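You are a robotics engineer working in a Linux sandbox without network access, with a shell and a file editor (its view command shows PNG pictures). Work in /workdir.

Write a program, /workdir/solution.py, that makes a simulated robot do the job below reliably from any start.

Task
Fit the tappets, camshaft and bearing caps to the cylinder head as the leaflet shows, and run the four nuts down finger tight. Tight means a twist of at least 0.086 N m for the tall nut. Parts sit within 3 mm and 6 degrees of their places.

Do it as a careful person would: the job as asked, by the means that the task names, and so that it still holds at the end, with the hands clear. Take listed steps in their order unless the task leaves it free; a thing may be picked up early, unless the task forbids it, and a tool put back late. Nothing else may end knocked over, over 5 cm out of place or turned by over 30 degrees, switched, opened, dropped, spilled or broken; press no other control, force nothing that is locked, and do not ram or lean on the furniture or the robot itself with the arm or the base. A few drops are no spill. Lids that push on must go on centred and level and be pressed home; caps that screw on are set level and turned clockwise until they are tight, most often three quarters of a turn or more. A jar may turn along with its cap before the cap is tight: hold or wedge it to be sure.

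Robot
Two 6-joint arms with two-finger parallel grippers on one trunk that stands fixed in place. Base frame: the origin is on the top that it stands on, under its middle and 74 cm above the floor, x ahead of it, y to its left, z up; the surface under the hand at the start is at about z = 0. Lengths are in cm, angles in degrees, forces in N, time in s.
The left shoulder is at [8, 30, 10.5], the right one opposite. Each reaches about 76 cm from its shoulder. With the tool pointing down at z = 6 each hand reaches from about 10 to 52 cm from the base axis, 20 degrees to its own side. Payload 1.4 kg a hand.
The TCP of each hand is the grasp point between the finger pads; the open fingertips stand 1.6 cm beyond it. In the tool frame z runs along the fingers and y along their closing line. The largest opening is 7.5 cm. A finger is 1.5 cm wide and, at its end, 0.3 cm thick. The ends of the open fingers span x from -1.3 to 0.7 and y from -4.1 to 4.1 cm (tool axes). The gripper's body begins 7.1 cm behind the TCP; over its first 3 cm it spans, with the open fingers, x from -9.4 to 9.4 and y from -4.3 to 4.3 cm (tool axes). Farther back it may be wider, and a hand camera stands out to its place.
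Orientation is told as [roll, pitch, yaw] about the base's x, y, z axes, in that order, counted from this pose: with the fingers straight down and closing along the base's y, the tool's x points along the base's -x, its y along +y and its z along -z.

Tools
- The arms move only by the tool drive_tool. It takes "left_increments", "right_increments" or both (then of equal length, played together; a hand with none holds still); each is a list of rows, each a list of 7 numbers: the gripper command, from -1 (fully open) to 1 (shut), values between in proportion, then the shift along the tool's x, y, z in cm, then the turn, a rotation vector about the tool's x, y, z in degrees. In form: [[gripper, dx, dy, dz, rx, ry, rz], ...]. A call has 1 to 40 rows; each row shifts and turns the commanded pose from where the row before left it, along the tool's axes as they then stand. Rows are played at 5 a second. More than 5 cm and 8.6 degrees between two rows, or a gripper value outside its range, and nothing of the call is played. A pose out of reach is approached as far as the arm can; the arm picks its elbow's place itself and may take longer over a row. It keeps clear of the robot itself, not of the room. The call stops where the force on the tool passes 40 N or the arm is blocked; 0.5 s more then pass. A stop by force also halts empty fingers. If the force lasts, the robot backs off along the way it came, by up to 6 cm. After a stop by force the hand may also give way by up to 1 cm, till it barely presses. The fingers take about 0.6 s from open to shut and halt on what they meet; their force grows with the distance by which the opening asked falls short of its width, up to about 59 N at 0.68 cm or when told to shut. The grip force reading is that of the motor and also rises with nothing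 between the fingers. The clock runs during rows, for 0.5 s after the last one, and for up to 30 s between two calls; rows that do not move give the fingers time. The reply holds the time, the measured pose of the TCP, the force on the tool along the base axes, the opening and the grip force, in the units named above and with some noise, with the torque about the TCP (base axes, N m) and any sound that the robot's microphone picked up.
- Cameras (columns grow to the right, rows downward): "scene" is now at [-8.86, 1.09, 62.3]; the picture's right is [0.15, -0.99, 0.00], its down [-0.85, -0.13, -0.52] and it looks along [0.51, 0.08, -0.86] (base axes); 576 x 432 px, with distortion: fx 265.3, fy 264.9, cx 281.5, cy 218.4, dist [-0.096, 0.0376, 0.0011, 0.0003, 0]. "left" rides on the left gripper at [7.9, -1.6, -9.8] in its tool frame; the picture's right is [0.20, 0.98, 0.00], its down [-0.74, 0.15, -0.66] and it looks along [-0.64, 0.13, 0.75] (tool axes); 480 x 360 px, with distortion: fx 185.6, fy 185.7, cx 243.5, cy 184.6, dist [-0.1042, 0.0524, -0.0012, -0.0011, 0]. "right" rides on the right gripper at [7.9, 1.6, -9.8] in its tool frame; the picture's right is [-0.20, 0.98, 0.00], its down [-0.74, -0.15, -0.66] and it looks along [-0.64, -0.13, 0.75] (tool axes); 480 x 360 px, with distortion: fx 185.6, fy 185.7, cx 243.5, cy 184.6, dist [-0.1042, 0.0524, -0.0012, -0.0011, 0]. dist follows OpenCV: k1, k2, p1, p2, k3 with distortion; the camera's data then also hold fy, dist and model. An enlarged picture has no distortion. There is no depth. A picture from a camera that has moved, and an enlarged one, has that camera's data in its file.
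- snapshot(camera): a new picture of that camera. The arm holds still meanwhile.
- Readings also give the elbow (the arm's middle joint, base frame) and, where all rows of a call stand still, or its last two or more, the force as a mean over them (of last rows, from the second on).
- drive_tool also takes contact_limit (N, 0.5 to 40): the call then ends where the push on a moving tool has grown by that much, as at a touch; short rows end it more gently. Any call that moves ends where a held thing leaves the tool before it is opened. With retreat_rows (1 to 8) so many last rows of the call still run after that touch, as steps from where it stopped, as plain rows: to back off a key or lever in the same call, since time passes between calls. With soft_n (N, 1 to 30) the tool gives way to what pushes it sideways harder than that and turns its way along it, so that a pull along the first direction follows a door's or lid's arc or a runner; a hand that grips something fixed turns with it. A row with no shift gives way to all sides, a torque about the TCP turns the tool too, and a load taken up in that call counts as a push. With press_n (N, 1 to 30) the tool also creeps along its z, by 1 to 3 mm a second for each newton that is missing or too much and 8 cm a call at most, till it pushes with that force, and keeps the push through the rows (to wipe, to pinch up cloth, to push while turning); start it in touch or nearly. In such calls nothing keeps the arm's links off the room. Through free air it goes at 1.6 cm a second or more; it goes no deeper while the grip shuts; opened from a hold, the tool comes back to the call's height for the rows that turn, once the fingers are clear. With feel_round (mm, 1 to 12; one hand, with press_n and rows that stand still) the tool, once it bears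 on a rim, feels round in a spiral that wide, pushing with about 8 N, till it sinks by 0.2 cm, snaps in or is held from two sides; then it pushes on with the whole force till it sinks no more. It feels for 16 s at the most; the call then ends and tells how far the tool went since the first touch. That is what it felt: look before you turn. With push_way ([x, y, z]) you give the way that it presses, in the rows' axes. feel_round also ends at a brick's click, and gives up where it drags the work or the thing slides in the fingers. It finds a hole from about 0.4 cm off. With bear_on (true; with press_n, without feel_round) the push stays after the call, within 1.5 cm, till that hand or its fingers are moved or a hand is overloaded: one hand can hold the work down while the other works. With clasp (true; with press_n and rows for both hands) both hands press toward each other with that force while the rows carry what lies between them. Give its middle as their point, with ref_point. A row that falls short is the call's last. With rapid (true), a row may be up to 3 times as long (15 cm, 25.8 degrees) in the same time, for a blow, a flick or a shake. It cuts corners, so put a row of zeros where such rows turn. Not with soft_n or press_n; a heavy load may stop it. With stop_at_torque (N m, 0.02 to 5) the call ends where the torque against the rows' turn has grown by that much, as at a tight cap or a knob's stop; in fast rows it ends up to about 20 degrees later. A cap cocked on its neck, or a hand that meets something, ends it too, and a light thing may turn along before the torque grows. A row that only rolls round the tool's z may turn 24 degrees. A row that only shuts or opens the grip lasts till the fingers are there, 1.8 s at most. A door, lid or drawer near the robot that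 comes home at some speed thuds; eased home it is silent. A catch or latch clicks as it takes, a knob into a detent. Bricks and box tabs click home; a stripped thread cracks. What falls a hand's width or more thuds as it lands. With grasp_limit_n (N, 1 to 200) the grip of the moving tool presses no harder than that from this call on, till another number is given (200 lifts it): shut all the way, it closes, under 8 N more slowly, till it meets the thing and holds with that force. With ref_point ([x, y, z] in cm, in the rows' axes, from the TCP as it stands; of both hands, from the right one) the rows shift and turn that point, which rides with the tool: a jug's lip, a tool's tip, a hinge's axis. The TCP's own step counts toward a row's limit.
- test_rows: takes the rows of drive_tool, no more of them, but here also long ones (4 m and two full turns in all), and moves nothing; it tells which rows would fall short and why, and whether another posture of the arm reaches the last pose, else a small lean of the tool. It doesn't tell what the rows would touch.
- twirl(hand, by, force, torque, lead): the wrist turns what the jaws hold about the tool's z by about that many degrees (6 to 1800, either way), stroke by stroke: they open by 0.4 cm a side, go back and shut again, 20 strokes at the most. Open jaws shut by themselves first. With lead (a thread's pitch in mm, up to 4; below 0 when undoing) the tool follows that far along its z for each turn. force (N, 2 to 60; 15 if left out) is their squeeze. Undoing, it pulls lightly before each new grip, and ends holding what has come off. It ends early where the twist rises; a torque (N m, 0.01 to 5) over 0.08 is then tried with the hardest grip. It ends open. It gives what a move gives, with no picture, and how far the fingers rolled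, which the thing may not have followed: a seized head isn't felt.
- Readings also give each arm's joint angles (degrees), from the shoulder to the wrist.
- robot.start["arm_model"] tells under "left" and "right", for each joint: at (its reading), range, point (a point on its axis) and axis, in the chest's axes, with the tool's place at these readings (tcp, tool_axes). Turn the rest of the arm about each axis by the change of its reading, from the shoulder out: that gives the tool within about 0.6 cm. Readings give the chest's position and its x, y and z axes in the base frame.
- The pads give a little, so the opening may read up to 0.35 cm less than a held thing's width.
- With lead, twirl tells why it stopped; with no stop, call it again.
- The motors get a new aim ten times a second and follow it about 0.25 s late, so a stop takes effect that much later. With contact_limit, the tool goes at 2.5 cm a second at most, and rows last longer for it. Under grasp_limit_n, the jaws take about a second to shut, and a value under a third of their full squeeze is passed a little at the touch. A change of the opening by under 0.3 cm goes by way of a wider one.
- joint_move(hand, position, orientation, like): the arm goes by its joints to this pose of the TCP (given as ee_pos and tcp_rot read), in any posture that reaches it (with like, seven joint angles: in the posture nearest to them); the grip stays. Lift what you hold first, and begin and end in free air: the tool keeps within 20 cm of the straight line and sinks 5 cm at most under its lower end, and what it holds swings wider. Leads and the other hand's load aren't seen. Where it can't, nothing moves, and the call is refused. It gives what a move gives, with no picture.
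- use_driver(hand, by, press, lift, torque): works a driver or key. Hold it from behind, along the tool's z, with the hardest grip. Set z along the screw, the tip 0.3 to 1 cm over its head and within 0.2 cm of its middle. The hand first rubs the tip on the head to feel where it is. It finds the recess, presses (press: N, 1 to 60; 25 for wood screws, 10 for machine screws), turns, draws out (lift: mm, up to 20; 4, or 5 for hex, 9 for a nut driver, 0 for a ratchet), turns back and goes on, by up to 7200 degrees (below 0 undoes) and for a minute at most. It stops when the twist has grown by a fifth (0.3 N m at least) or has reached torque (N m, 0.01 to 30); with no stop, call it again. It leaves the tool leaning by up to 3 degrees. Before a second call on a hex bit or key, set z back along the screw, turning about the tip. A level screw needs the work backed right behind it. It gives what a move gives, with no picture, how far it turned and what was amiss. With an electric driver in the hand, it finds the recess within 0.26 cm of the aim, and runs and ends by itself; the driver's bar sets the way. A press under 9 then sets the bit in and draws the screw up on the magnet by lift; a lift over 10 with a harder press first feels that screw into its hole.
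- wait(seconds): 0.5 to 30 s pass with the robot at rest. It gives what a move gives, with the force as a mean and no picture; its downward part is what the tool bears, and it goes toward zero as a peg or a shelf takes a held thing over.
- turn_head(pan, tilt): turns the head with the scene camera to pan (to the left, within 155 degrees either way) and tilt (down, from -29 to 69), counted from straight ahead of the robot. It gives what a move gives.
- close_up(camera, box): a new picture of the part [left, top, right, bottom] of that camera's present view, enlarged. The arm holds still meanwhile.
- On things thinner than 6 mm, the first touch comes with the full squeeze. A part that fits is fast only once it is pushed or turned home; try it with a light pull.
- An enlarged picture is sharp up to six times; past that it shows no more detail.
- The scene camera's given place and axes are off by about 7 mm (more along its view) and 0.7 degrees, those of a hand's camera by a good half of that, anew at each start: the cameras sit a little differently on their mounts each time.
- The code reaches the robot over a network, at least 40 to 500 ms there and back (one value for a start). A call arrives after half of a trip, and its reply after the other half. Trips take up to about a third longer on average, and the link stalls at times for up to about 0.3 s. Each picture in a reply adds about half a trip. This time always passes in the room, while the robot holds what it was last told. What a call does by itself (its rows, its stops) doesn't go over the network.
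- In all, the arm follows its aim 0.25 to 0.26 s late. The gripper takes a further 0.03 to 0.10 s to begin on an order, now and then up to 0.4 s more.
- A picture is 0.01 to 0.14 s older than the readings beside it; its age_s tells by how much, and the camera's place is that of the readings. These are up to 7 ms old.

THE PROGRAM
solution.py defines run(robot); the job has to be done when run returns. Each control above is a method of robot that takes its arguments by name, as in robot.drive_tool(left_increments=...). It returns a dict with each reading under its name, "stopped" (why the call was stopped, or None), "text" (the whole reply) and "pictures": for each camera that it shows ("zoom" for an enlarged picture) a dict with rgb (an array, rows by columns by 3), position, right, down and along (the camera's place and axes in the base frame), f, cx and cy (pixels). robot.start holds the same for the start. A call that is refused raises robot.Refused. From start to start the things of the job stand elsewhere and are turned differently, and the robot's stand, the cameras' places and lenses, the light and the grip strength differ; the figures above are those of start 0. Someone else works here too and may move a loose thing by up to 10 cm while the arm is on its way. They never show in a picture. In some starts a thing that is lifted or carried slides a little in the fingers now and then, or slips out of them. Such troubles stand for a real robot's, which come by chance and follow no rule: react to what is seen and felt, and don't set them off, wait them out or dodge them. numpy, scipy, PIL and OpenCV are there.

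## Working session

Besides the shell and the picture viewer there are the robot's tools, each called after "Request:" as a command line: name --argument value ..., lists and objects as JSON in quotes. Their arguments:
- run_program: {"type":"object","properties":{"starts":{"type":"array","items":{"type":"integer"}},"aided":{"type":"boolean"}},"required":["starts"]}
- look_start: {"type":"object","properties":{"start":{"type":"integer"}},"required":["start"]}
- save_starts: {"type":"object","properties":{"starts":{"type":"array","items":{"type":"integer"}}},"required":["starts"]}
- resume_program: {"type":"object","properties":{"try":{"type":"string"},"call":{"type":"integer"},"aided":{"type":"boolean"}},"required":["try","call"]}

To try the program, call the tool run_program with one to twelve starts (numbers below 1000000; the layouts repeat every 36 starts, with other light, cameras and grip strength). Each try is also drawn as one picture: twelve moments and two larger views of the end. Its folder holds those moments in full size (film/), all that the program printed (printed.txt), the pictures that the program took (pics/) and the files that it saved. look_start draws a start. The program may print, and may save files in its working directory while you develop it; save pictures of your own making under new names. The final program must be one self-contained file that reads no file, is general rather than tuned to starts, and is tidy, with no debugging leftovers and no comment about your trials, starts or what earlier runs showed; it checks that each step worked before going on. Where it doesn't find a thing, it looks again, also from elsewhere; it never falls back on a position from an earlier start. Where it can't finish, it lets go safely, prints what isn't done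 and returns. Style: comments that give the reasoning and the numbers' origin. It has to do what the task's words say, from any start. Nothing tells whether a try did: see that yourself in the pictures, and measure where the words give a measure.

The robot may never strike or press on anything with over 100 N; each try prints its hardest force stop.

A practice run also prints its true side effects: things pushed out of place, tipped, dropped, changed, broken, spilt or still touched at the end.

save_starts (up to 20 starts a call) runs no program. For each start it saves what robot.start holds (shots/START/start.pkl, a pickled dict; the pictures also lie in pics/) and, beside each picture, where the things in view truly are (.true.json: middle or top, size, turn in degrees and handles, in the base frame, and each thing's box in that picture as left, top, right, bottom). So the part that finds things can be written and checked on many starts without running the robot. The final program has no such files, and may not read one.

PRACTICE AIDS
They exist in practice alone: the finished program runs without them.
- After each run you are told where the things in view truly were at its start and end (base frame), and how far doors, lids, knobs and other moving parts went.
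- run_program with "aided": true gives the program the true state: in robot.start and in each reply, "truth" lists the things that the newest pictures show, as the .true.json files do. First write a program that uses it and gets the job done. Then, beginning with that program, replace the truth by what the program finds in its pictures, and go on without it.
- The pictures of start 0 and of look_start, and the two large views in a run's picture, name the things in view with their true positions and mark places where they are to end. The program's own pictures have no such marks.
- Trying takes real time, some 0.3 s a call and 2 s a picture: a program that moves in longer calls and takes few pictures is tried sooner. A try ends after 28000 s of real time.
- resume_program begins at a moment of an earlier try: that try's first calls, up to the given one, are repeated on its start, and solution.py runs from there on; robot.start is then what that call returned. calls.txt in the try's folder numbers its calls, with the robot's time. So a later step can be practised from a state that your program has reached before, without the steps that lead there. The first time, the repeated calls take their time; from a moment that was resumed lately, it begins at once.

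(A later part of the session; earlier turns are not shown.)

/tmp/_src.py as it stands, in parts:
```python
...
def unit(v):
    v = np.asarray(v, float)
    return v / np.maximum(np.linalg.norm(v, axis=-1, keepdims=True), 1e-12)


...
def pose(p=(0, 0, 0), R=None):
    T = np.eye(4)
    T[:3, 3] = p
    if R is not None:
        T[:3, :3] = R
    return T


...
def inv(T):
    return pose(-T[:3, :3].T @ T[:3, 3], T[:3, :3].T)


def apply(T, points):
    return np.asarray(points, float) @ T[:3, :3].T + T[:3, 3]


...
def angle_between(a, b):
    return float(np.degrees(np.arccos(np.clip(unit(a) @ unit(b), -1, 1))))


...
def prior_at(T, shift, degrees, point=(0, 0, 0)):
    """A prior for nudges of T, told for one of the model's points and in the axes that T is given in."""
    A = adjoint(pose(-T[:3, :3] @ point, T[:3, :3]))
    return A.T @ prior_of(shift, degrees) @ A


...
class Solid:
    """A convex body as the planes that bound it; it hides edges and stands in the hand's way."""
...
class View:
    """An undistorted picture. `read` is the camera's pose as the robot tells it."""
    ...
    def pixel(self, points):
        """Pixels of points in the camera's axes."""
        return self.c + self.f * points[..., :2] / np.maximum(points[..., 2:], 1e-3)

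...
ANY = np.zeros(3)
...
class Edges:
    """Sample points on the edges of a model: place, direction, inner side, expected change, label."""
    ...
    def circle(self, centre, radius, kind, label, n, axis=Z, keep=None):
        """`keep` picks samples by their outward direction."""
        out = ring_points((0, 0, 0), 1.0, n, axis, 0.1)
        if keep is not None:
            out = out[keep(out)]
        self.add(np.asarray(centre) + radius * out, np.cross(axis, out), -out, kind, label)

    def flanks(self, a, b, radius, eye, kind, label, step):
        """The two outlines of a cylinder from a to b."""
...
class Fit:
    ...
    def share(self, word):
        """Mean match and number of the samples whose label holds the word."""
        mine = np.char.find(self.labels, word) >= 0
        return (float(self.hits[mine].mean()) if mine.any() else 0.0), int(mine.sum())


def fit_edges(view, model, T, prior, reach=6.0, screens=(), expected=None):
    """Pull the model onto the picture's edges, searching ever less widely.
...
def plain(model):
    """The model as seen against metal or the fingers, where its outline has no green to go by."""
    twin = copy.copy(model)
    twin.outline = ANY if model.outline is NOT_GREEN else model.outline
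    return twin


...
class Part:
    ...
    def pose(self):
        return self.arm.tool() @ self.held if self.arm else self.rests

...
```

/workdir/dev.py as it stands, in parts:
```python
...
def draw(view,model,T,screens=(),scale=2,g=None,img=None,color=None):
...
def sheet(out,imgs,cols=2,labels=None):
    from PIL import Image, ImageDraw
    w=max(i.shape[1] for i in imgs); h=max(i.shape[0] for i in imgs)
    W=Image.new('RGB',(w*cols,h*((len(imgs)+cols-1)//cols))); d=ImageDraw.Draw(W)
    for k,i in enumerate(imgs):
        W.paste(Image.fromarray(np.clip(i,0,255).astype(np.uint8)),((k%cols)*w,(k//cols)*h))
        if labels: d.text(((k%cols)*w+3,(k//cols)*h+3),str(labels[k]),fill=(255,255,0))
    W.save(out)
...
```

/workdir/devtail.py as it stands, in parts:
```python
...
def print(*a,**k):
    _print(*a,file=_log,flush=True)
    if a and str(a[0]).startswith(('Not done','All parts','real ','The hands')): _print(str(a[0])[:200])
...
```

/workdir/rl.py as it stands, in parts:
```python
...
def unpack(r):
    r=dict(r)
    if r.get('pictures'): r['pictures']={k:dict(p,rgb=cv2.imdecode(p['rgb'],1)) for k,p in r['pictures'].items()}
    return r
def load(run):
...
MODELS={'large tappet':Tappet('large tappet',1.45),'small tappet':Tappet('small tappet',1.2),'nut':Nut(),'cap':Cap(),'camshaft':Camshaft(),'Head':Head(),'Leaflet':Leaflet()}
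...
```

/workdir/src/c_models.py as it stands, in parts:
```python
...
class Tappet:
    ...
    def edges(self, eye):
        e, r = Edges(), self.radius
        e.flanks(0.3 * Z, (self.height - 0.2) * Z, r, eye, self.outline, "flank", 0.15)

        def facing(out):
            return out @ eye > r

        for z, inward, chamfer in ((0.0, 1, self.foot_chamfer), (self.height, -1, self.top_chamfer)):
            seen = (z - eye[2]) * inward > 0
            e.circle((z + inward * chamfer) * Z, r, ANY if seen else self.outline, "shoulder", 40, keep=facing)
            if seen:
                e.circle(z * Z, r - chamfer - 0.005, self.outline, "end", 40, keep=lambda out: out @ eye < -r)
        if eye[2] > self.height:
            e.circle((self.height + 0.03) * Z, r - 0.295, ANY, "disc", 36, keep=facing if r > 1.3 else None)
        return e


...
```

```bash
cd /workdir && cat src/l_seek.py src/m_run.py devtail.py inj.py rl.py ev.py
```

```text
# ---------------------------------------------------------------- parts that have fallen onto something

class Seeker(Fitter):
    """Finds a lost part that does not lie level on the bare mat: by what has changed, and then from two sides."""

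    def __init__(self, robot):
        super().__init__(robot)
        self.before = None  # head and rest from the pole, before the present part was taken up

    def head_view(self):
        return self.eyes["scene"].zoom(corners_of(moved(self.head_model.bulk + rest_solids(), self.head)), 1.0)

    def supports(self):
        return self.fixtures() + [s for part in self.parts for s in part.solids()]

    def changes(self):
        """The patches on and round the head that look different now, and that no known part explains."""
        view, before = self.head_view(), self.before
        pixels = before.pixel(view.ray(grid_of(view)) @ view.read[:3, :3].T @ before.read[:3, :3])
        ratio = np.log((view.soft(1.0) + 20) / (before.colours(pixels, 1.0) + 20))
        changed = (np.abs(ratio - np.median(ratio, (0, 1))).max(-1) > 0.12) & before.inside(pixels)
        green = greenness(view)
        changed &= green < np.percentile(green, 95) - 0.15  # neither the mat that a part has bared, nor shadows on it
        changed &= ~silhouette(view, [s for part in self.parts if not part.place for s in part.solids()], 0.3)
        changed = cv2.morphologyEx(changed.astype(np.uint8), cv2.MORPH_CLOSE, np.ones((9, 9)))
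        return patches_of(view, cv2.morphologyEx(changed, cv2.MORPH_OPEN, np.ones((3, 3))), self.supports())

    def candidates(self, patch, model):
        """The likeliest poses of a part in a patch, as seen from the pole, the best first."""
        unsure = min(abs(model.length - patch.length), 12) / 2
        view = self.eyes["scene"].zoom(patch.points, 2 + unsure)
        screens = self.screens(view) + moved(self.head_model.solids + rest_solids(), inv(view.pose) @ self.head)
        found = []
        for rank in np.arange(6) % len(model.lies):
            lies = self.lies_at(model, rank, (0, 0, 0), patch.yaw if min(model.length, patch.length) > 5 else None)
            tilts = self.rng.normal(0, np.radians(min(20, 150 / model.length)), (24, 3)) * [1, 1, 0.3]
            tilts[:len(found) < 3 and len(lies)] = 0
            guesses = [pose(patch.middle, turn(tilt) @ lie[:3, :3]) @ pose(-model.middle)
                       for tilt, lie in zip(tilts, itertools.cycle(lies))]
            fit = self.fit_part(view, plain(model), guesses, 1 + unsure, screens,
                                lambda T: prior_at(T, (2 + unsure, 2 + unsure, 2.5), 15, model.middle), 4)
            shape = silhouette(patch.view, moved(model.solids, view.pose @ fit.T))
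            overlap = (shape & patch.mask).sum() / max(min(shape.sum(), patch.mask.sum()), 1)
            found.append((fit.score * fit.count / (fit.count + 8) * min(1.0, overlap / 0.6), view.pose @ fit.T))
            self.shown(view, plain(model), fit, screens, f"fallen rank {rank} merit {found[-1][0]:.2f} overlap {overlap:.2f}")  # dev
        found.sort(key=lambda entry: -entry[0])
        return [T for merit, T in found if merit > max(0.45, 0.8 * found[0][0])]

    def confirm(self, model, candidates):
        """The pole tells distance poorly. A hand looks across its line of sight, wherever on it the part would be
        borne by something. Gives that arm and the part, or None."""
        pole, supports = self.eyes["scene"].where(), self.supports()
        ray = unit(apply(candidates[0], model.middle) - pole[:3, 3])
        shifts = np.outer(np.linspace(-1, 1, 13), np.clip(25 / model.length, 1.5, 6) * ray)
        balls, guesses = balls_of(model, 0.8)[:, :3], []
        for T in candidates:
            gaps = clearance(apply(T, balls) + shifts[:, None], 0.0, supports)
            guesses += [pose(shift) @ T for shift in shifts[(gaps > -1.5) & (gaps < 0.7)]]  # a bore is 1.3 cm deep
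        if not guesses:
            return None
        points = np.array([apply(T, model.middle + y * Y) for T in guesses for y in np.linspace(-6, 6, 5) * (model.length > 12)])
        part = Part(model, guesses[0])
        self.unknown = ANY_PART + [s for T in guesses for s in moved(model.solids, T)]
        screens = moved(self.head_model.solids + rest_solids(), self.head) + [s for other in self.parts for s in other.solids()]
        for _ in range(2):
            arm = self.go_and_see(points, screens, lambda rays: np.linalg.norm(np.cross(rays, ray), axis=1) / (rays ** 2).sum(1), (4, 16))
            if arm is None:
                break
            head = self.head_near(arm, inv(self.head) @ guesses[0])
            view = self.eyes[arm.side].zoom(points, min(model.length / 2, 4) + 1, 0.6)
            view.pose = self.head @ inv(head) @ view.pose
            hiding = moved(screens, inv(view.pose)) + view.fingers
            fit = self.fit_part(view, plain(model), guesses, 0.8, hiding,
                                lambda T: prior_at(inv(pole) @ view.pose @ T, (0.3, 0.3, 1.5), 8, model.middle), 12)
            self.shown(view, plain(model), fit, hiding, "confirm", candidates[0])  # dev
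            if fit.score > (0.5 if model is self.large else 0.6) and fit.count > 30:
                part.rests, part.askew = view.pose @ fit.T, True
                if model is self.nut and part.rests[2, 2] < 0:  # a nut is the same either way up
                    part.rests = part.rests @ pose(model.height * Z, about(Y, 180))
                self.parts.append(part)
                self.note("confirmed", apply(part.pose, model.middle), angle_between(part.pose[:3, 2], Z), truth=part)  # dev
                self.unknown = ANY_PART
                return arm, part
            self.park(arm)
        self.unknown = ANY_PART
        return None

    def search_fallen(self, places):
        """A part may also have fallen into one of the open places, and is then left there if it sits right."""
        for model in self.missing():
            if model not in self.lost or self.before is None:
                continue
            for patch in self.changes()[:3] + self.patches(self.eyes["scene"].snapshot())[:2]:
                self.note("patch", patch.middle, patch.area, patch.length, patch.brass)  # dev
                candidates = self.candidates(patch, model)
                found = candidates and self.confirm(model, candidates)
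                if found:
                    arm, part = found
                    for place in places:
                        if place.model is model and np.linalg.norm(gap(self.head @ place.seat, part.pose)[:3]) < 0.5:
                            self.check_seat(arm, part, place)
                    self.park(arm)
                    break


# ---------------------------------------------------------------- the job

class Job(Seeker):
    """The leaflet's steps in their order, each tried anew after a setback."""

    def __init__(self, robot):
        super().__init__(robot)
        # A tappet's foot enters at the rim, the camshaft's journals at the saddles' edges, a cap at the studs' tips.
        self.places = [Place(f"the {model.name} at {y} cm", model, (0, y, DECK), RIM - DECK, 0.45)
                       for model, ys in ((self.large, (-2.4, 2.4)), (self.small, (-9.6, 9.6))) for y in ys]
        self.places.append(Place("the camshaft", self.camshaft, (0, 0, 10.0), 1.5))
        self.places += [Place(f"the cap at {y} cm", self.cap, (0, y, TOWER_TOP), STUD_TOP - TOWER_TOP) for y in (-TOWER_Y, TOWER_Y)]
        self.places += [Place(f"the nut at {x}, {y} cm", self.nut, (x, y, NUT_SET), STUD_TOP - NUT_SET)
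                        for x in (-STUD_X, STUD_X) for y in (-TOWER_Y, TOWER_Y)]
        self.calibrated = []

    def open_places(self):
        return [place for place in self.places if not any(part.place is place for part in self.parts)]

    def loose_nuts(self):
        return [part for part in self.parts if part.model is self.nut and part.place and not part.tight]

    def get_ready(self):
        for arm in self.arms.values():
            self.park(arm)
        if self.calibration is None:
            self.find_head()
        if self.leaflet is None:
            self.find_room()
        for arm in self.arms.values():
            if arm not in self.calibrated:
                self.calibrate(arm)
                self.calibrated.append(arm)
                self.park(arm)

    def fit_next(self):
        """One move toward the leaflet's first open step: the cheapest pairing of its parts and places."""
        for arm in self.arms.values():
            self.park(arm)
        self.calibration.solve()
        if self.before is None or not self.setbacks:
            self.before = self.head_view()
        model = self.open_places()[0].model
        places = [place for place in self.open_places() if place.model is model]
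        parts = [part for part in self.parts if part.model is model and not part.place]
        if not parts:
            raise Trouble(f"a {model.name} is not to be found")
        for part in parts:
            if not self.upright(part):
                move, outcome = self.plan_righting(part)
                if move is None:
                    raise Trouble(f"no hand can stand the {model.name} up")
                self.bring(part, move, None, outcome)
                return
        goals = [up(self.head @ place.seat, place.drop) for place in places]
        moves = [[self.plan(part, model.grips, [goal]) for goal in goals] for part in parts]
        costs = np.array([[move.cost if move else 3 * MOVE + 3 for move in row] for row in moves])
        i, j = min(zip(*linear_sum_assignment(costs)), key=lambda pair: costs[pair])
        move = moves[i][j] if costs[i, j] < 2 * MOVE + 2 else self.plan_with_stops(parts[i], goals[j])
        if move is None:
            raise Trouble(f"no hand can bring the {model.name}")
        self.bring(parts[i], move, None if move.goal is None else places[j])

    def recover(self):
        """Get the hands empty and clear of everything."""
        for arm in self.arms.values():
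            part = next((part for part in self.parts if part.arm is arm), None)
            if part:
                arm.grip(0, 3)
            if part and arm.opening < 1.0:
                self.lose(part, "")
                part = None
            if np.abs(arm.q - parked(arm)).max() < 3:
                continue
            if not part and arm.asked < 1:
                arm.grip(arm.opening + NARROW, 3)
            if arm.gaps(arm.q, self.obstacles(arm), load=arm.load) < 2:
                rises = [h for h in (RISE, 3, 2, 1) if arm.chain.room(arm.posture(up(arm.tool(), h))) > 0.5]
                arm.straight(up(arm.tool(), max(rises, default=0)))
            arm.settle(arm.tool(), 0.2, 2)
            if part:
                self.set_down(arm, part)

    def step(self):
        if len(self.calibrated) < 2:
            self.get_ready()
        if self.unknown or (self.missing() and self.setbacks):
            self.survey()
            self.search_fallen(self.open_places())
            self.search_hidden()
            self.unknown = []
            self.surveyed()  # dev
        if not self.loose_nuts():
            self.fit_next()
        elif self.loose_nuts()[0].snug:
            self.tighten(self.loose_nuts()[0])
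        else:
            self.run_down(self.loose_nuts()[0])

    def work(self):
        upset, done = False, 0
        while (self.open_places() or self.loose_nuts()) and self.setbacks < 8:
            try:
                if upset:
                    self.recover()
                upset = False
                self.step()
            except (Trouble, self.robot.Refused) as trouble:
                print(f"Setback: {trouble}.")
                self.troubled()  # dev
                upset, self.setbacks = True, self.setbacks + 1
            progress = sum(bool(part.place) + part.tight for part in self.parts)
            if progress > done:
                done, self.setbacks = progress, 0

    def finish(self):
        try:
            if self.setbacks:
                self.recover()
            for arm in self.arms.values():
                self.park(arm)
        except (Trouble, self.robot.Refused) as trouble:
            print(f"The hands could not be drawn back: {trouble}.")
        undone = [place.name + " is not fitted" for place in self.open_places()]
        undone += [nut.place.name + " is not tight" for nut in self.loose_nuts()]
        print("Not done: " + "; ".join(undone) + "." if undone else "All parts are fitted and the four nuts are tight.")


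def run(robot):
    job = Job(robot)
    job.work()
    job.finish()


# ---- development tail (not part of the final program)
import pickle as _pickle, time as _time, os as _os, traceback as _tb
cv2.setNumThreads(1)
np.set_printoptions(precision=2,suppress=True,linewidth=220,floatmode='fixed',sign=' ')
_log=open('dev.txt','w'); _print=print
def print(*a,**k):
    _print(*a,file=_log,flush=True)
    if a and str(a[0]).startswith(('Not done','All parts','real ','The hands')): _print(str(a[0])[:200])
def _pack(r):
    r=dict(r)
    if r.get('pictures'):
        r['pictures']={k:dict(p,rgb=cv2.imencode('.png',np.asarray(p['rgb']),[cv2.IMWRITE_PNG_COMPRESSION,1])[1]) for k,p in r['pictures'].items()}
    return r
class Recorder:
    def __init__(s,robot):
        s._robot=robot; s.start=robot.start; s.Refused=robot.Refused; s.count=0; s.things={}; s.last=robot.start; s.truth=robot.start.get('truth') or []; s.alltruth=list(s.truth)
        s.file=open('log.pkl','wb'); s.put(('start',{},_pack(robot.start)))
    def put(s,x): _pickle.dump(x,s.file); s.file.flush()
    def __getattr__(s,name):
        f=getattr(s._robot,name)
        def call(**kw):
            r=f(**kw); s.count+=1; s.put((name,kw,_pack(r)))
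            if r.get('pictures') and 'truth' in r: s.truth=r['truth']; s.alltruth+=r['truth']
            if 'time_s' in r: s.last=r
            if name=='drive_tool' and s.extra(): print('  ',s.count,'!!',s.extra())
            return r
        return call
    def extra(s): return [l for l in s.last['text'].split('\n') if l and not l.startswith(('time_s','left_','right_','chest','head pan')) and 'allow a turn' not in l]
def _note(s,*a,truth=None):
    t=''
    if truth is not None:
        m=apply(truth.pose,truth.model.middle)
        t=[(t['name'][:7],t['centre'],t['yaw'],t['tilt']) for t in s.robot.truth if truth.model.name.split()[-1] in t['name'] and np.linalg.norm(np.array(t['centre'])-m)<2.2]
    print(s.robot.count,'t%.0f'%s.robot.last['time_s'],*['%.2f'%x if isinstance(x,float) else x for x in a],t,flush=True)
def _shown(s,view,model,fit,screens,note='',guess=None):
    name=getattr(model,'name',type(model).__name__)
    s.robot.put(('fit',s.robot.count,dict(name=name,note=note,T=fit.T,pose=view.pose,score=fit.score,count=fit.count,screens=[(x.corners,x.planes) for x in screens],plain=getattr(model,'outline',None) is ANY)))
    if name=='Head': guess=s.head
    g=''
    if guess is not None:
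        d=gap(guess,view.pose@fit.T); g='%s %s'%(d[:3],np.degrees(d[3:]))
    print('    ',s.robot.count,view.eye.name,'sees',name,note,'%.2f'%fit.score,fit.count,g)
def _say(s,arm,what,T=None,twist=False):
    e='' if T is None else 'err %s %s'%((arm.tool()-T)[:3,3],np.degrees(gap(T,arm.tool())[3:]))
    if twist: e+=' twist %.3f M %s'%(np.linalg.solve(arm.chain.jacobian(arm.q).T,STIFFNESS*(arm.aim-arm.q))[5]/100,arm.moment)
    print('  ',s.robot.count,what,e,'F',arm.force.round(0),'op',arm.opening,s.robot.last[arm.side+'_finger_force'])
def _surveyed(s):
    s.note('survey: missing',[m.name for m in s.missing()],'head',s.head[:2,3],yaw_of(s.head[:3,0]),'cpu',_time.process_time())
    for p in s.parts:
        if p.place: continue
        m=apply(p.pose,p.model.middle); T=[t for t in s.robot.alltruth if p.model.name.split()[-1] in t['name'] and (p.model.name.split()[0] in t['name'])]
        t=min(T,key=lambda t:np.linalg.norm(m-t['centre'])) if T else None
        print('     ',p.model.name,m,'yaw %.0f tilt %.0f'%(yaw_of(p.pose[:3,1]),angle_between(p.pose[:3,2],Z)),t and (m-t['centre'],t['yaw'],t['tilt']))
def _troubled(s):
    s.note('TROUBLE at',[f.name for f in _tb.extract_tb(__import__('sys').exc_info()[2])][1:],[(a.side,a.tool()[:3,3]) for a in s.arms.values()])
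Cell.note=_note; Cell.shown=_shown; Cell.say=_say; Cell.surveyed=_surveyed; Cell.troubled=_troubled
_run=run
def run(robot):
    t=_time.time()
    try: _run(Recorder(robot))
    finally: print('real %.0f cpu %.0f'%(_time.time()-t,_time.process_time()))


# ---- dev: open the fingers at random moments, to practise finding fallen parts
import zlib as _z
_DROP=0.6; _FUSES=[0,1,1,1,1,2,3]; _SKIP_NUTS=True
_carry=Handler.carry
def carry(s,arm,part,held):
    if not hasattr(s,'dice'): s.dice=np.random.default_rng(_z.crc32(np.asarray(s.robot.start['pictures']['scene']['rgb']).tobytes())+_SEED); s.tried=set()
    if arm.load is None:
        key=sum(bool(p.place) for p in s.parts)
        arm.fuse=int(s.dice.choice(_FUSES)) if key not in s.tried and s.dice.random()<_DROP else None
        arm.dice=s.dice; arm.what=part.model.name; s.tried.add(key)
    _carry(s,arm,part,held)
Handler.carry=carry
_drive=Arm.drive
def drive(s,aims,openings=None,step=3.0,**o):
    if s.load is not None and getattr(s,'fuse',None) is not None:
        s.fuse-=1
        if s.fuse<0:
            s.fuse=None; way=np.array([s.aim]+list(aims)); t=(1-s.dice.random()**2*0.9)*(len(way)-1); k=min(int(t),len(way)-2)
            _drive(s,list(way[1:k+1])+[way[k]+(t-k)*(way[k+1]-way[k])],None,step,**o)
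            load,s.load=s.load,None; s.aim=s.aim-(s.command(s.q)-s.q)*0.5; s.weight=0.0
            print('   INJECT drop',s.what,'at',s.tool()[:3,3],flush=True)
            _drive(s,[s.aim]*3,[s.opening+1.6]*3); _drive(s,[s.aim]*3,[0]*3); s.load=load
            raise Trouble("a part slipped out of the fingers")
    return _drive(s,aims,openings,step,**o)
Arm.drive=drive
if _SKIP_NUTS:
    def run_down(s,nut): nut.tight=True
    Fitter.run_down=run_down
_SEED=0
"""run logs: rl.py RUN n n n  -> fits at these calls drawn to v/a.png"""
from dev import *
import cv2
G=load_src(); globals().update(G)
def runpath(r): return r if os.path.isdir(r) else glob.glob('/workdir/runs/%s*_start%s'%tuple(r.split(':')))[0]
def unpack(r):
    r=dict(r)
    if r.get('pictures'): r['pictures']={k:dict(p,rgb=cv2.imdecode(p['rgb'],1)) for k,p in r['pictures'].items()}
    return r
def load(run):
    calls,fits=[],[]
    with open(runpath(run)+'/log.pkl','rb') as f:
        while True:
            try: x=pickle.load(f)
            except Exception: break
            if x[0]=='fit': fits.append(dict(x[2],n=x[1]))
            else: calls.append(x)
    return calls,fits
MODELS={'large tappet':Tappet('large tappet',1.45),'small tappet':Tappet('small tappet',1.2),'nut':Nut(),'cap':Cap(),'camshaft':Camshaft(),'Head':Head(),'Leaflet':Leaflet()}
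def view_at(calls,n):
    p=unpack(calls[n][2])['pictures']; return View(p.get('zoom') or list(p.values())[0])
def fit_view(calls,f):
    n=f['n']
    while not calls[n][2].get('pictures'): n-=1
    v=view_at(calls,n); v.pose=f['pose']; m=MODELS[f['name']]
    return v,(plain(m) if f['plain'] else m),[Solid(c,p) for c,p in f['screens']]
def show(items,cols=3,scale=1.2,raw=False):
    imgs,labels=[],[]
    for run,ns in items:
        calls,fits=load(run)
        for n in ns:
            F=[f for f in fits if f['n']==n]
            if F:
                f=max(F,key=lambda f:f['score']); v,m,s=fit_view(calls,f)
                im=draw(v,m,f['T'],s,scale,G) if not raw else cv2.resize(v.rgb,None,fx=scale,fy=scale); labels.append('%s %d %s %.2f'%(run,n,f['name'],f['score']))
            else: im=cv2.resize(view_at(calls,n).rgb,None,fx=scale,fy=scale); labels.append('%s %d'%(run,n))
            imgs.append(cv2.resize(im,(int(480*scale),int(360*scale)),interpolation=cv2.INTER_AREA))
    sheet('/workdir/v/a.png',imgs,cols,labels)
if __name__=='__main__':
    items=[]; raw=False; scale=1.1; cols=3
    for a in sys.argv[1:]:
        if a=='raw': raw=True
        elif a.startswith('x'): scale=float(a[1:])
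        elif a.startswith('c'): cols=int(a[1:])
        elif ':' in a: items.append((a,[]))
        else: items[-1][1].append(int(a))
    show(items,cols,scale,raw)
"""ev.py 019 : drops and setbacks of a batch"""
import sys,glob,os,re
for d in sorted(glob.glob('/workdir/runs/%s_start*'%sys.argv[1]),key=lambda d:int(d.split('start')[1])):
    if len(sys.argv)>2 and d.split('start')[1] not in sys.argv[2:]: continue
    f=d+'/dev.txt' if os.path.exists(d+'/dev.txt') else d+'/printed.txt'
    print('==',os.path.basename(d)); last=None; k=0; n='0'
    for l in open(f):
        m=re.match(r'\s*(\d+) ',l)
        if m: n=m.group(1)
        if 'slipped out' in l and last and 'INJECT' in last: continue
        if re.search('INJECT|Setback|confirmed|Traceback|Error|All parts|Not done',l) or ('!!' in l and 'torque grew' not in l):
            l=l.strip()[:150]
            if l!=last:
                k+=1
                if k<16: print('  ',n,l)
            last=l
```

```bash
cd /workdir && cat dev.py && ls runs | tail -30 && sed -n '/^ *7[0-9] /,/^ *11[0-9] /p' runs/019*_start5/printed.txt | head -60
```

```text
import pickle, json, glob, sys, os, time
import numpy as np
np.set_printoptions(precision=2,suppress=True,linewidth=200)
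def load_src(upto='z'):
    g={}
    src=''.join(open(f).read() for f in sorted(glob.glob('/workdir/src/*.py')) if os.path.basename(f)[0]<=upto)
    open('/tmp/_src.py','w').write(src)
    exec(compile(src,'/tmp/_src.py','exec'),g)
    return {k:v for k,v in g.items() if not k.startswith('__')}
def draw(view,model,T,screens=(),scale=2,g=None,img=None,color=None):
    import cv2
    s=g['Sampled'](view,model,T,screens)
    if img is None: img=cv2.resize(view.rgb,None,fx=scale,fy=scale,interpolation=cv2.INTER_CUBIC).clip(0,255).astype(np.uint8)
    if len(s.points)==0: return img
    off,found=g['find_edges'](view,s,2.5)
    for p,a,o,f in zip(s.pixels,s.along,off,found):
        c=color or ((0,255,255) if f>0.3 and abs(o)<1 else (255,0,255))
        q=(p+0.5)*scale-0.5
        cv2.line(img,tuple(np.rint((q-a*2)*16).astype(int)),tuple(np.rint((q+a*2)*16).astype(int)),c,1,cv2.LINE_AA,4)
    return img
def sheet(out,imgs,cols=2,labels=None):
    from PIL import Image, ImageDraw
    w=max(i.shape[1] for i in imgs); h=max(i.shape[0] for i in imgs)
    W=Image.new('RGB',(w*cols,h*((len(imgs)+cols-1)//cols))); d=ImageDraw.Draw(W)
    for k,i in enumerate(imgs):
        W.paste(Image.fromarray(np.clip(i,0,255).astype(np.uint8)),((k%cols)*w,(k//cols)*h))
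        if labels: d.text(((k%cols)*w+3,(k//cols)*h+3),str(labels[k]),fill=(255,255,0))
    W.save(out)
def picture(path):
    from PIL import Image
    d=json.load(open(path.replace('.png','.json'))); d['rgb']=np.array(Image.open(path).convert('RGB')); return d
def run_pics(run):
    """[(call number, camera, picture)]"""
    import re
    calls={}
    for l in open(f'{run}/calls.txt'):
        m=re.match(r'\s*(\d+)',l)
        if m: calls[int(m.group(1))]=l
    out=[]
    for f in sorted(glob.glob(f'{run}/pics/*.png')):
        n=int(os.path.basename(f).split('_')[0]); k=os.path.basename(f)[:-4].split('_')[1]
        if n==0: continue
        if k=='zoom': k=[c for c in ('left','right','scene') if c in calls.get(n,'')][0]
        out.append((n,k,f))
    return out
class FakeRobot:
    def __init__(s,n):
        s.start=pickle.load(open(f'/workdir/shots/{n}/start.pkl','rb'))
009_start0
009_start15
009_start2
009_start9
010_start0
011_start0
012_start0
013_start0
014_start0
014_start10
014_start3
015_start0
015_start10
015_start3
016_start0
017_start10
018_start0
018_start10
018_start16
018_start19
018_start2
018_start3
019_start1
019_start11
019_start4
019_start5
019_start6
019_start7
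019_start8
019_start9
   71 hover err [-0.02  0.02 -0.34] [-0.01  0.37 -0.10] F [ 0.00  0.00 -1.00] op 2.78 50.7
   73 peck err [ 0.03 -0.03 -0.75] [ 0.01  0.18 -0.06] F [ 3.00 -5.00  1.00] op 2.78 51.0
   73 seat err [ 0.03 -0.03  0.10] [ 0.01  0.18 -0.06] F [ 3.00 -5.00  1.00] op 2.78 51.0
     76 left sees Head  0.84 309 [-0.01  0.03 -0.08] [ 0.11 -0.14 -0.12]
     77 left sees large tappet  0.73 85 [-0.06 -0.05 -0.09] [-0.04  0.60  0.01]
77 t114    seat off [-0.01 -0.04 -0.16] [-0.04  0.60  0.00] [('large b', [31.0, -2.3, 7.3], 152.0, 0)]
80 t119 move large tappet right 5.87 [ 15.26 -25.18  -0.03] the large tappet at -2.4 cm lean 22.00 [ -3.00  -4.00 140.00  64.00  79.00  27.00] [ 61.00  12.00 105.00  63.00 111.00 -88.00] 
     83 right sees large tappet  0.58 86 [-0.21 -0.07 -0.28] [-0.53 -0.34  0.10]
     85 right sees large tappet  0.54 87 [ 0.04 -0.04 -0.01] [-0.46 -0.07 -0.04]
   86 down err [-0.19  0.06 -0.10] [ 0.19  0.43 -0.10] F [ 1.00 -3.00  2.00] op 4.51 0.1
   87 shut err [-0.21  0.03 -0.12] [ 0.36  0.43 -0.01] F [-2.00 -1.00  2.00] op 2.78 51.3
   88 lifted  F [-0.00  1.00 -4.00] op 2.78 51.3
     89 right sees large tappet held 0.52 61 [ 0.12  0.00 -0.00] [ 0.86 -1.62  0.01]
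     90 right sees large tappet held 0.71 34 [ 0.72 -0.05 -0.13] [ -0.10 -13.72   0.01]
     92 right sees large tappet held 0.74 31 [ 0.10 -0.00 -0.03] [-0.29 -1.91 -0.00]
     93 right sees Head  0.78 245 [-0.11  0.16  0.01] [ 0.07  0.34  0.26]
     95 right sees Head  0.78 239 [-0.11  0.14  0.05] [ 0.01  0.33  0.23]
   99 hover err [-0.01  0.06 -0.18] [-0.18 -0.44 -0.17] F [-0.00  2.00  0.00] op 2.78 50.8
   101 peck err [-0.07 -0.07 -0.75] [-0.07 -0.44 -0.09] F [-0.00  0.00  1.00] op 2.78 50.7
   102 seat err [-0.03  0.01  0.13] [-0.03 -0.44 -0.05] F [-1.00  5.00  4.00] op 2.78 50.7
     105 right sees Head  0.76 255 [-0.02  0.03  0.07] [-0.00  0.39  0.05]
     106 right sees large tappet  0.57 26 [ 0.53  0.32  0.00] [ 0.59  0.36  0.01]
106 t153    seat off [ 0.54  0.31 -0.10] [ 0.59  0.36  0.00] [('large b', [30.7, -6.9, 8.1], -136.0, 48)]
Setback: the large tappet does not sit in its place.
106 t153 TROUBLE at ['step', 'fit_next', 'bring', 'check_seat'] [('left', array([ 25.82,  37.57,  16.95])), ('right', array([30.70, -6.74, 12.08]))] 
109 t163 move large tappet right 9.13 [30.44 -7.10  5.90] the large tappet at -2.4 cm lean 8.00 [ 42.00  16.00  93.00  64.00  91.00  13.00] [ 44.00  16.00  91.00  66.00  85.00 -30.00] 
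     112 right sees large tappet  0.36 76 [-0.17  1.00 -0.05] [-0.51  0.15  0.01]
```

```bash
cd /workdir && cat > t20.py <<'EOF'
from rl import *
import collections
rows=[]
for d in sorted(glob.glob('runs/01[589]_start*')):
    if not os.path.exists(d+'/log.pkl'): continue
    calls,fits=load(d)
    for f in fits:
        if 'tappet' in f['name'] and calls[f['n']][2].get('pictures'):
            c=calls[f['n']]
            cam=c[1].get('camera')
            eye=inv(f['T'])[:3,3]-[0,0,1.3]
            rows.append(dict(run=d,f=f,pic=c[2]['pictures'],truth=c[2].get('truth'),cam=cam,ang=angle_between(eye,Z)))
pickle.dump(rows,open('/tmp/tap.pkl','wb'))
for name in ('large tappet','small tappet'):
  for held in (True,False):
    R=[r for r in rows if r['f']['name']==name and (r['f']['note']=='held')==held and r['cam']!='scene']
    print(name,held,len(R))
    for lo in range(0,180,15):
        s=[r['f']['score'] for r in R if lo<=r['ang']<lo+15]
        if s: print('   ',lo,len(s),np.percentile(s,[0,25,50,75,100]))
EOF
python3 t20.py
```

```text
large tappet True 106
    0 8 [0.61 0.69 0.73 0.76 0.84]
    15 5 [0.52 0.69 0.72 0.76 0.8 ]
    30 41 [0.71 0.83 0.86 0.89 0.92]
    45 25 [0.69 0.78 0.84 0.87 0.91]
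    60 4 [0.8  0.84 0.86 0.87 0.89]
    75 4 [0.47 0.5  0.68 0.86 0.88]
    90 12 [0.36 0.63 0.69 0.9  0.98]
    105 3 [0.42 0.54 0.66 0.74 0.82]
    150 1 [0.33 0.33 0.33 0.33 0.33]
    165 3 [0.46 0.58 0.7  0.76 0.81]
large tappet False 226
    0 8 [0.   0.42 0.58 0.75 0.77]
    15 24 [0.45 0.72 0.76 0.8  0.87]
    30 79 [0.   0.67 0.79 0.88 0.92]
    45 38 [0.   0.64 0.79 0.83 0.92]
    60 15 [0.   0.28 0.4  0.77 0.83]
    75 5 [0.   0.25 0.58 0.67 0.7 ]
    90 17 [0.19 0.6  0.76 0.79 0.9 ]
    105 18 [0.   0.34 0.43 0.75 0.93]
    120 6 [0.   0.08 0.36 0.44 0.47]
    135 10 [0.   0.31 0.44 0.69 0.79]
    150 2 [0.49 0.54 0.6  0.65 0.71]
    165 4 [0.18 0.68 0.87 0.89 0.89]
small tappet True 76
    0 8 [0.9  0.94 0.97 0.97 0.98]
    30 30 [0.82 0.91 0.94 0.96 0.97]
    45 20 [0.9  0.92 0.93 0.94 0.97]
    60 8 [0.73 0.8  0.84 0.85 0.88]
    90 8 [0.56 0.61 0.71 0.8  0.8 ]
    105 2 [0.78 0.78 0.78 0.78 0.78]
small tappet False 198
    0 12 [0.38 0.76 0.9  0.93 0.98]
    15 2 [0.31 0.32 0.34 0.35 0.36]
    30 77 [0.21 0.76 0.86 0.9  0.94]
    45 27 [0.   0.59 0.8  0.84 0.92]
    60 14 [0.   0.31 0.52 0.88 0.92]
    75 7 [0.31 0.4  0.51 0.67 0.9 ]
    90 26 [0.   0.44 0.46 0.6  0.82]
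    105 13 [0.   0.27 0.35 0.59 0.78]
    120 8 [0.   0.3  0.33 0.48 0.66]
    135 8 [0.22 0.3  0.35 0.39 0.55]
    150 3 [0.38 0.39 0.39 0.52 0.66]
    165 1 [0.49 0.49 0.49 0.49 0.49]
```

```bash
cd /workdir && cat > t21.py <<'EOF'
from rl import *
rows=pickle.load(open('/tmp/tap.pkl','rb'))
def get(r):
    p=unpack({'pictures':r['pic']})['pictures']; v=View(p.get('zoom') or list(p.values())[0]); f=r['f']; v.pose=f['pose']
    m=MODELS[f['name']]
    return v,(plain(m) if f['plain'] else m),[Solid(c,p) for c,p in f['screens']]
def crop(v,m,T,img,scale,size=380):
    c=(v.pixel(apply(T,m.middle))+.5)*scale; h=2.4*v.f/np.linalg.norm(apply(T,m.middle))*scale
    M=np.array([[size/2/h,0,size/2-c[0]*size/2/h],[0,size/2/h,size/2-c[1]*size/2/h]])
    return cv2.warpAffine(img,M,(size,size),flags=cv2.INTER_AREA)
if __name__=='__main__':
    name=sys.argv[1]+' tappet'; held=sys.argv[2]=='held'; lo,hi=int(sys.argv[3]),int(sys.argv[4]); raw=len(sys.argv)>5
    R=[r for r in rows if r['f']['name']==name and (r['f']['note']=='held')==held and r['cam']!='scene' and lo<=r['ang']<hi]
    R=R[::max(1,len(R)//12)][:12]
    imgs,labels=[],[]
    for r in R:
        v,m,s=get(r); T=r['f']['T']
        im=draw(v,m,T,s,2,G) if not raw else cv2.resize(v.rgb,None,fx=2,fy=2,interpolation=cv2.INTER_CUBIC)
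        imgs.append(crop(v,m,T,im,2)); labels.append('%s %d %.2f a%.0f'%(r['run'][5:],r['f']['n'],r['f']['score'],r['ang']))
    sheet('v/a.png',imgs,4,labels)
EOF
python3 t21.py large held 0 30 raw
```

```text
(no output)
```

View /workdir/v/a.png

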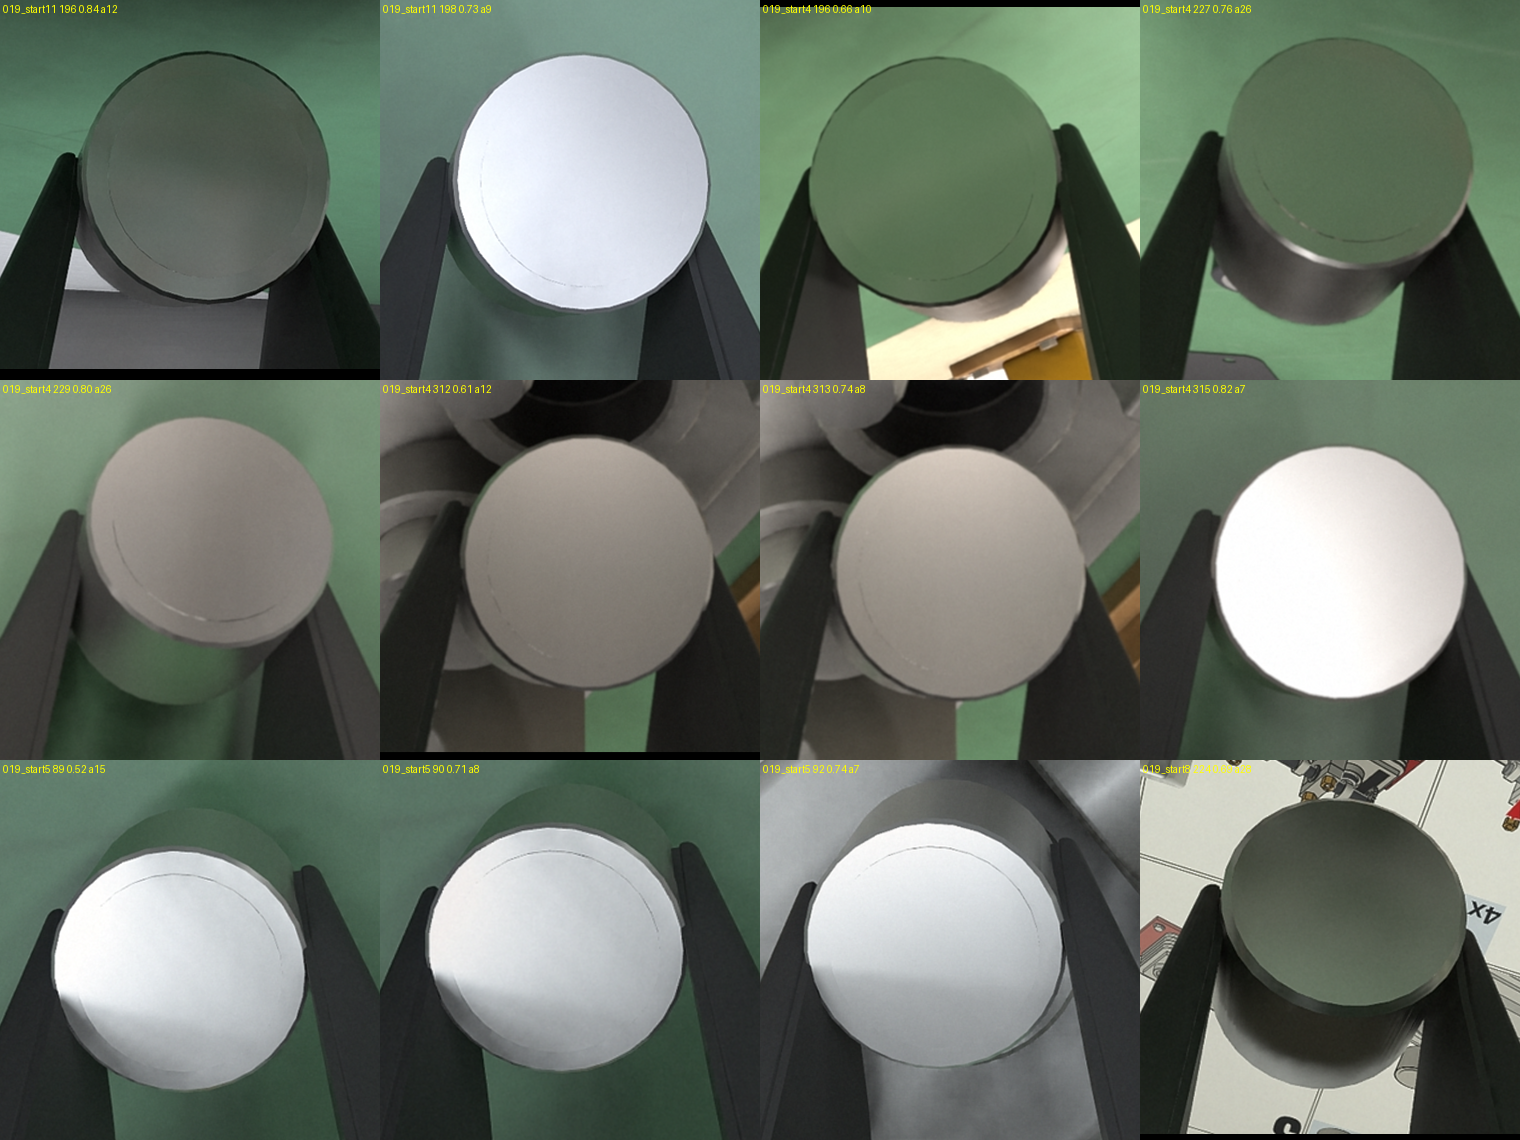

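```bash
cd /workdir && cat > t22.py <<'EOF'
from t21 import *
class V(Tappet):
    opts={}
    def edges(self, eye):
        o=self.opts; e, r = Edges(), self.radius
        e.flanks(0.3 * Z, (self.height - 0.2) * Z, r, eye, self.outline, "flank", 0.15)
        def facing(out): return out @ eye > r
        for z, inward, chamfer in ((0.0, 1, self.foot_chamfer), (self.height, -1, o.get('ch',self.top_chamfer))):
            rise = (z - eye[2]) * inward
            if rise<=0:
                e.circle((z + inward * chamfer) * Z, r, self.outline, "shoulder", 40, keep=facing); continue
            mode=o.get('mode',0)
            bevel=lambda out: out @ eye - r + rise > o.get('k',0.3)*np.linalg.norm(eye)   # chamfer faces the eye
            if mode==0:
                e.circle((z + inward * chamfer) * Z, r, ANY, "shoulder", 40, keep=facing)
                e.circle(z * Z, r - chamfer - 0.005, ANY, "end", 40, keep=lambda out: out @ eye < -r)
            elif mode==1:
                e.circle((z + inward * chamfer) * Z, r, ANY, "shoulder", 40, keep=facing)
                e.circle(z * Z, r - chamfer - 0.005, ANY, "end", 40, keep=lambda out: ~facing(out))
            elif mode==2:
                e.circle((z + inward * chamfer) * Z, r, ANY, "shoulder", 40, keep=bevel)
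                e.circle(z * Z, r - chamfer - 0.005, ANY, "end", 40)
            elif mode==3:
                e.circle((z + inward * chamfer) * Z, r, ANY, "shoulder", 40, keep=facing)
                e.circle(z * Z, r - chamfer - 0.005, ANY, "end", 40)
        if eye[2] > self.height and o.get('disc',1):
            e.circle((self.height + 0.03) * Z, r - o.get('dr',0.295), ANY, "disc", 36, keep=facing if r > 1.3 else None)
        return e
def truth_of(r,T,m):
    c=apply(T,m.middle)
    t=[t for t in r['truth'] or [] if 'tappet' in t['name'] and r['f']['name'].split()[0] in t['name']]
    t=min(t,key=lambda t:np.linalg.norm(c-t['centre'])) if t else None
    return t if t and np.linalg.norm(c-t['centre'])<0.9 else None
if __name__=='__main__':
  for name,rad in (('large tappet',1.45),('small tappet',1.2)):
    R=[]
    for r in rows:
        if r['f']['name']!=name or r['cam']=='scene' or r['f']['score']<0.5: continue
        v,m,s=get(r); T=v.pose@r['f']['T']; t=truth_of(r,T,m)
        if t is None or abs(angle_between(T[:3,2],Z)-t['tilt'])>8: continue
        R.append((r,v,s,t))
    print(name,len(R))
    for opts in eval(sys.argv[1]):
        m=V(name,rad); m.opts=opts; out=[]
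        for r,v,s,t in R:
            T0=r['f']['T']; held=r['f']['note']=='held'
            fit=fit_edges(v,m,T0,prior_at(v.pose@T0,0.4,5 if held else 0.7,m.middle),5,s)
            T=v.pose@fit.T; c=apply(T,m.middle); ray=unit(c-v.pose[:3,3])
            out.append((r['ang'],held,fit.score,fit.count,(c-t['centre'])@ray,angle_between(T[:3,2],Z)-t['tilt'],fit.share('disc')[0],fit.share('end')[0],fit.share('shoulder')[0]))
        out=np.array(out); print(opts)
        for lo,hi in ((0,30),(30,60),(60,120),(120,180)):
            o=out[(out[:,0]>=lo)&(out[:,0]<hi)]
            if len(o): print('   %3d n %3d score %.2f p10 %.2f count %3.0f depth %+.2f sd %.2f tilt rms %.1f disc %.2f end %.2f sh %.2f'%(lo,len(o),o[:,2].mean(),np.percentile(o[:,2],10),o[:,3].mean(),o[:,4].mean(),o[:,4].std(),np.sqrt((o[o[:,1]>0,5]**2).mean()) if o[:,1].any() else 0,*o[:,6:].mean(0)))
EOF
python3 t22.py "[{},{'mode':1},{'mode':2},{'mode':3},{'mode':1,'dr':0.25},{'mode':1,'disc':0},{'mode':2,'disc':0}]"
```

```text
large tappet 219
{}
     0 n  34 score 0.76 p10 0.60 count  78 depth +0.10 sd 0.14 tilt rms 5.0 disc 0.47 end 0.81 sh 0.77
    30 n 147 score 0.83 p10 0.72 count  80 depth +0.06 sd 0.09 tilt rms 0.7 disc 0.69 end 0.87 sh 0.84
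    60 n  35 score 0.76 p10 0.61 count  68 depth -0.08 sd 0.14 tilt rms 2.2 disc 0.17 end 0.45 sh 0.78
   120 n   3 score 0.76 p10 0.71 count  76 depth -0.08 sd 0.06 tilt rms 0.0 disc 0.00 end 0.65 sh 0.81
{'mode': 1}
     0 n  34 score 0.72 p10 0.54 count  88 depth +0.10 sd 0.14 tilt rms 5.2 disc 0.47 end 0.70 sh 0.73
    30 n 147 score 0.82 p10 0.71 count  82 depth +0.06 sd 0.09 tilt rms 0.7 disc 0.69 end 0.86 sh 0.84
    60 n  35 score 0.77 p10 0.64 count  69 depth -0.08 sd 0.14 tilt rms 2.2 disc 0.17 end 0.45 sh 0.78
   120 n   3 score 0.73 p10 0.67 count  80 depth -0.08 sd 0.06 tilt rms 0.0 disc 0.00 end 0.54 sh 0.81
{'mode': 2}
     0 n  34 score 0.71 p10 0.52 count 122 depth +0.13 sd 0.15 tilt rms 5.5 disc 0.46 end 0.67 sh 0.74
    30 n 147 score 0.82 p10 0.73 count 103 depth +0.06 sd 0.09 tilt rms 0.7 disc 0.63 end 0.83 sh 0.87
    60 n  35 score 0.71 p10 0.53 count  82 depth -0.08 sd 0.15 tilt rms 2.1 disc 0.16 end 0.39 sh 0.79
   120 n   3 score 0.59 p10 0.53 count 113 depth -0.07 sd 0.06 tilt rms 0.0 disc 0.00 end 0.33 sh 0.68
{'mode': 3}
     0 n  34 score 0.72 p10 0.49 count 101 depth +0.10 sd 0.14 tilt rms 4.5 disc 0.45 end 0.70 sh 0.75
    30 n 147 score 0.81 p10 0.71 count  98 depth +0.06 sd 0.09 tilt rms 0.7 disc 0.63 end 0.82 sh 0.87
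    60 n  35 score 0.71 p10 0.54 count  83 depth -0.08 sd 0.14 tilt rms 2.2 disc 0.16 end 0.39 sh 0.79
   120 n   3 score 0.61 p10 0.55 count  98 depth -0.08 sd 0.06 tilt rms 0.0 disc 0.00 end 0.35 sh 0.80
{'mode': 1, 'dr': 0.25}
     0 n  34 score 0.70 p10 0.58 count  88 depth +0.10 sd 0.14 tilt rms 5.0 disc 0.33 end 0.70 sh 0.75
    30 n 147 score 0.79 p10 0.70 count  82 depth +0.06 sd 0.09 tilt rms 0.7 disc 0.51 end 0.86 sh 0.85
    60 n  35 score 0.76 p10 0.64 count  69 depth -0.07 sd 0.15 tilt rms 2.2 disc 0.15 end 0.45 sh 0.78
   120 n   3 score 0.73 p10 0.67 count  80 depth -0.08 sd 0.06 tilt rms 0.0 disc 0.00 end 0.54 sh 0.81
{'mode': 1, 'disc': 0}
     0 n  34 score 0.75 p10 0.59 count  75 depth +0.10 sd 0.14 tilt rms 4.9 disc 0.00 end 0.70 sh 0.74
    30 n 147 score 0.87 p10 0.74 count  67 depth +0.06 sd 0.09 tilt rms 0.7 disc 0.00 end 0.86 sh 0.87
    60 n  35 score 0.77 p10 0.64 count  66 depth -0.08 sd 0.14 tilt rms 2.2 disc 0.00 end 0.45 sh 0.78
   120 n   3 score 0.73 p10 0.67 count  80 depth -0.08 sd 0.06 tilt rms 0.0 disc 0.00 end 0.54 sh 0.81
{'mode': 2, 'disc': 0}
     0 n  34 score 0.74 p10 0.56 count 109 depth +0.13 sd 0.15 tilt rms 5.6 disc 0.00 end 0.67 sh 0.74
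    30 n 147 score 0.86 p10 0.75 count  87 depth +0.06 sd 0.10 tilt rms 0.7 disc 0.00 end 0.83 sh 0.87
    60 n  35 score 0.71 p10 0.53 count  79 depth -0.08 sd 0.15 tilt rms 2.1 disc 0.00 end 0.40 sh 0.79
   120 n   3 score 0.59 p10 0.53 count 113 depth -0.07 sd 0.06 tilt rms 0.0 disc 0.00 end 0.33 sh 0.68
small tappet 195
{}
     0 n  19 score 0.91 p10 0.77 count  88 depth +0.11 sd 0.18 tilt rms 1.7 disc 0.91 end 0.80 sh 0.85
    30 n 142 score 0.87 p10 0.75 count 105 depth +0.09 sd 0.12 tilt rms 0.6 disc 0.97 end 0.88 sh 0.82
    60 n  34 score 0.78 p10 0.63 count  79 depth -0.03 sd 0.12 tilt rms 0.9 disc 0.38 end 0.70 sh 0.71
{'mode': 1}
     0 n  19 score 0.90 p10 0.79 count 101 depth +0.07 sd 0.19 tilt rms 1.8 disc 0.92 end 0.85 sh 0.84
    30 n 142 score 0.87 p10 0.76 count 107 depth +0.09 sd 0.12 tilt rms 0.6 disc 0.97 end 0.87 sh 0.82
    60 n  34 score 0.77 p10 0.63 count  81 depth -0.03 sd 0.13 tilt rms 0.9 disc 0.38 end 0.68 sh 0.70
{'mode': 2}
     0 n  19 score 0.90 p10 0.77 count 136 depth +0.12 sd 0.16 tilt rms 1.6 disc 0.93 end 0.84 sh 0.89
    30 n 142 score 0.86 p10 0.76 count 129 depth +0.09 sd 0.12 tilt rms 0.6 disc 0.96 end 0.84 sh 0.84
    60 n  34 score 0.72 p10 0.58 count  95 depth -0.03 sd 0.12 tilt rms 0.9 disc 0.37 end 0.57 sh 0.72
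{'mode': 3}
     0 n  19 score 0.91 p10 0.84 count 112 depth +0.06 sd 0.13 tilt rms 1.7 disc 0.96 end 0.89 sh 0.84
    30 n 142 score 0.86 p10 0.75 count 124 depth +0.08 sd 0.12 tilt rms 0.6 disc 0.96 end 0.84 sh 0.83
    60 n  34 score 0.72 p10 0.57 count  96 depth -0.03 sd 0.13 tilt rms 0.9 disc 0.37 end 0.57 sh 0.72
{'mode': 1, 'dr': 0.25}
     0 n  19 score 0.69 p10 0.64 count 101 depth +0.08 sd 0.18 tilt rms 1.0 disc 0.35 end 0.83 sh 0.81
    30 n 142 score 0.66 p10 0.53 count 107 depth +0.14 sd 0.14 tilt rms 0.8 disc 0.38 end 0.80 sh 0.82
    60 n  34 score 0.74 p10 0.63 count  81 depth -0.02 sd 0.13 tilt rms 1.0 disc 0.27 end 0.69 sh 0.70
{'mode': 1, 'disc': 0}
     0 n  19 score 0.89 p10 0.80 count  66 depth +0.04 sd 0.18 tilt rms 0.7 disc 0.00 end 0.85 sh 0.83
    30 n 142 score 0.84 p10 0.66 count  71 depth +0.10 sd 0.12 tilt rms 0.6 disc 0.00 end 0.89 sh 0.84
    60 n  34 score 0.77 p10 0.63 count  67 depth -0.03 sd 0.14 tilt rms 0.9 disc 0.00 end 0.70 sh 0.72
{'mode': 2, 'disc': 0}
     0 n  19 score 0.88 p10 0.73 count 101 depth +0.09 sd 0.17 tilt rms 1.7 disc 0.00 end 0.85 sh 0.87
    30 n 142 score 0.84 p10 0.69 count  93 depth +0.11 sd 0.12 tilt rms 0.6 disc 0.00 end 0.86 sh 0.85
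    60 n  34 score 0.72 p10 0.58 count  81 depth -0.03 sd 0.13 tilt rms 0.9 disc 0.00 end 0.58 sh 0.72
```

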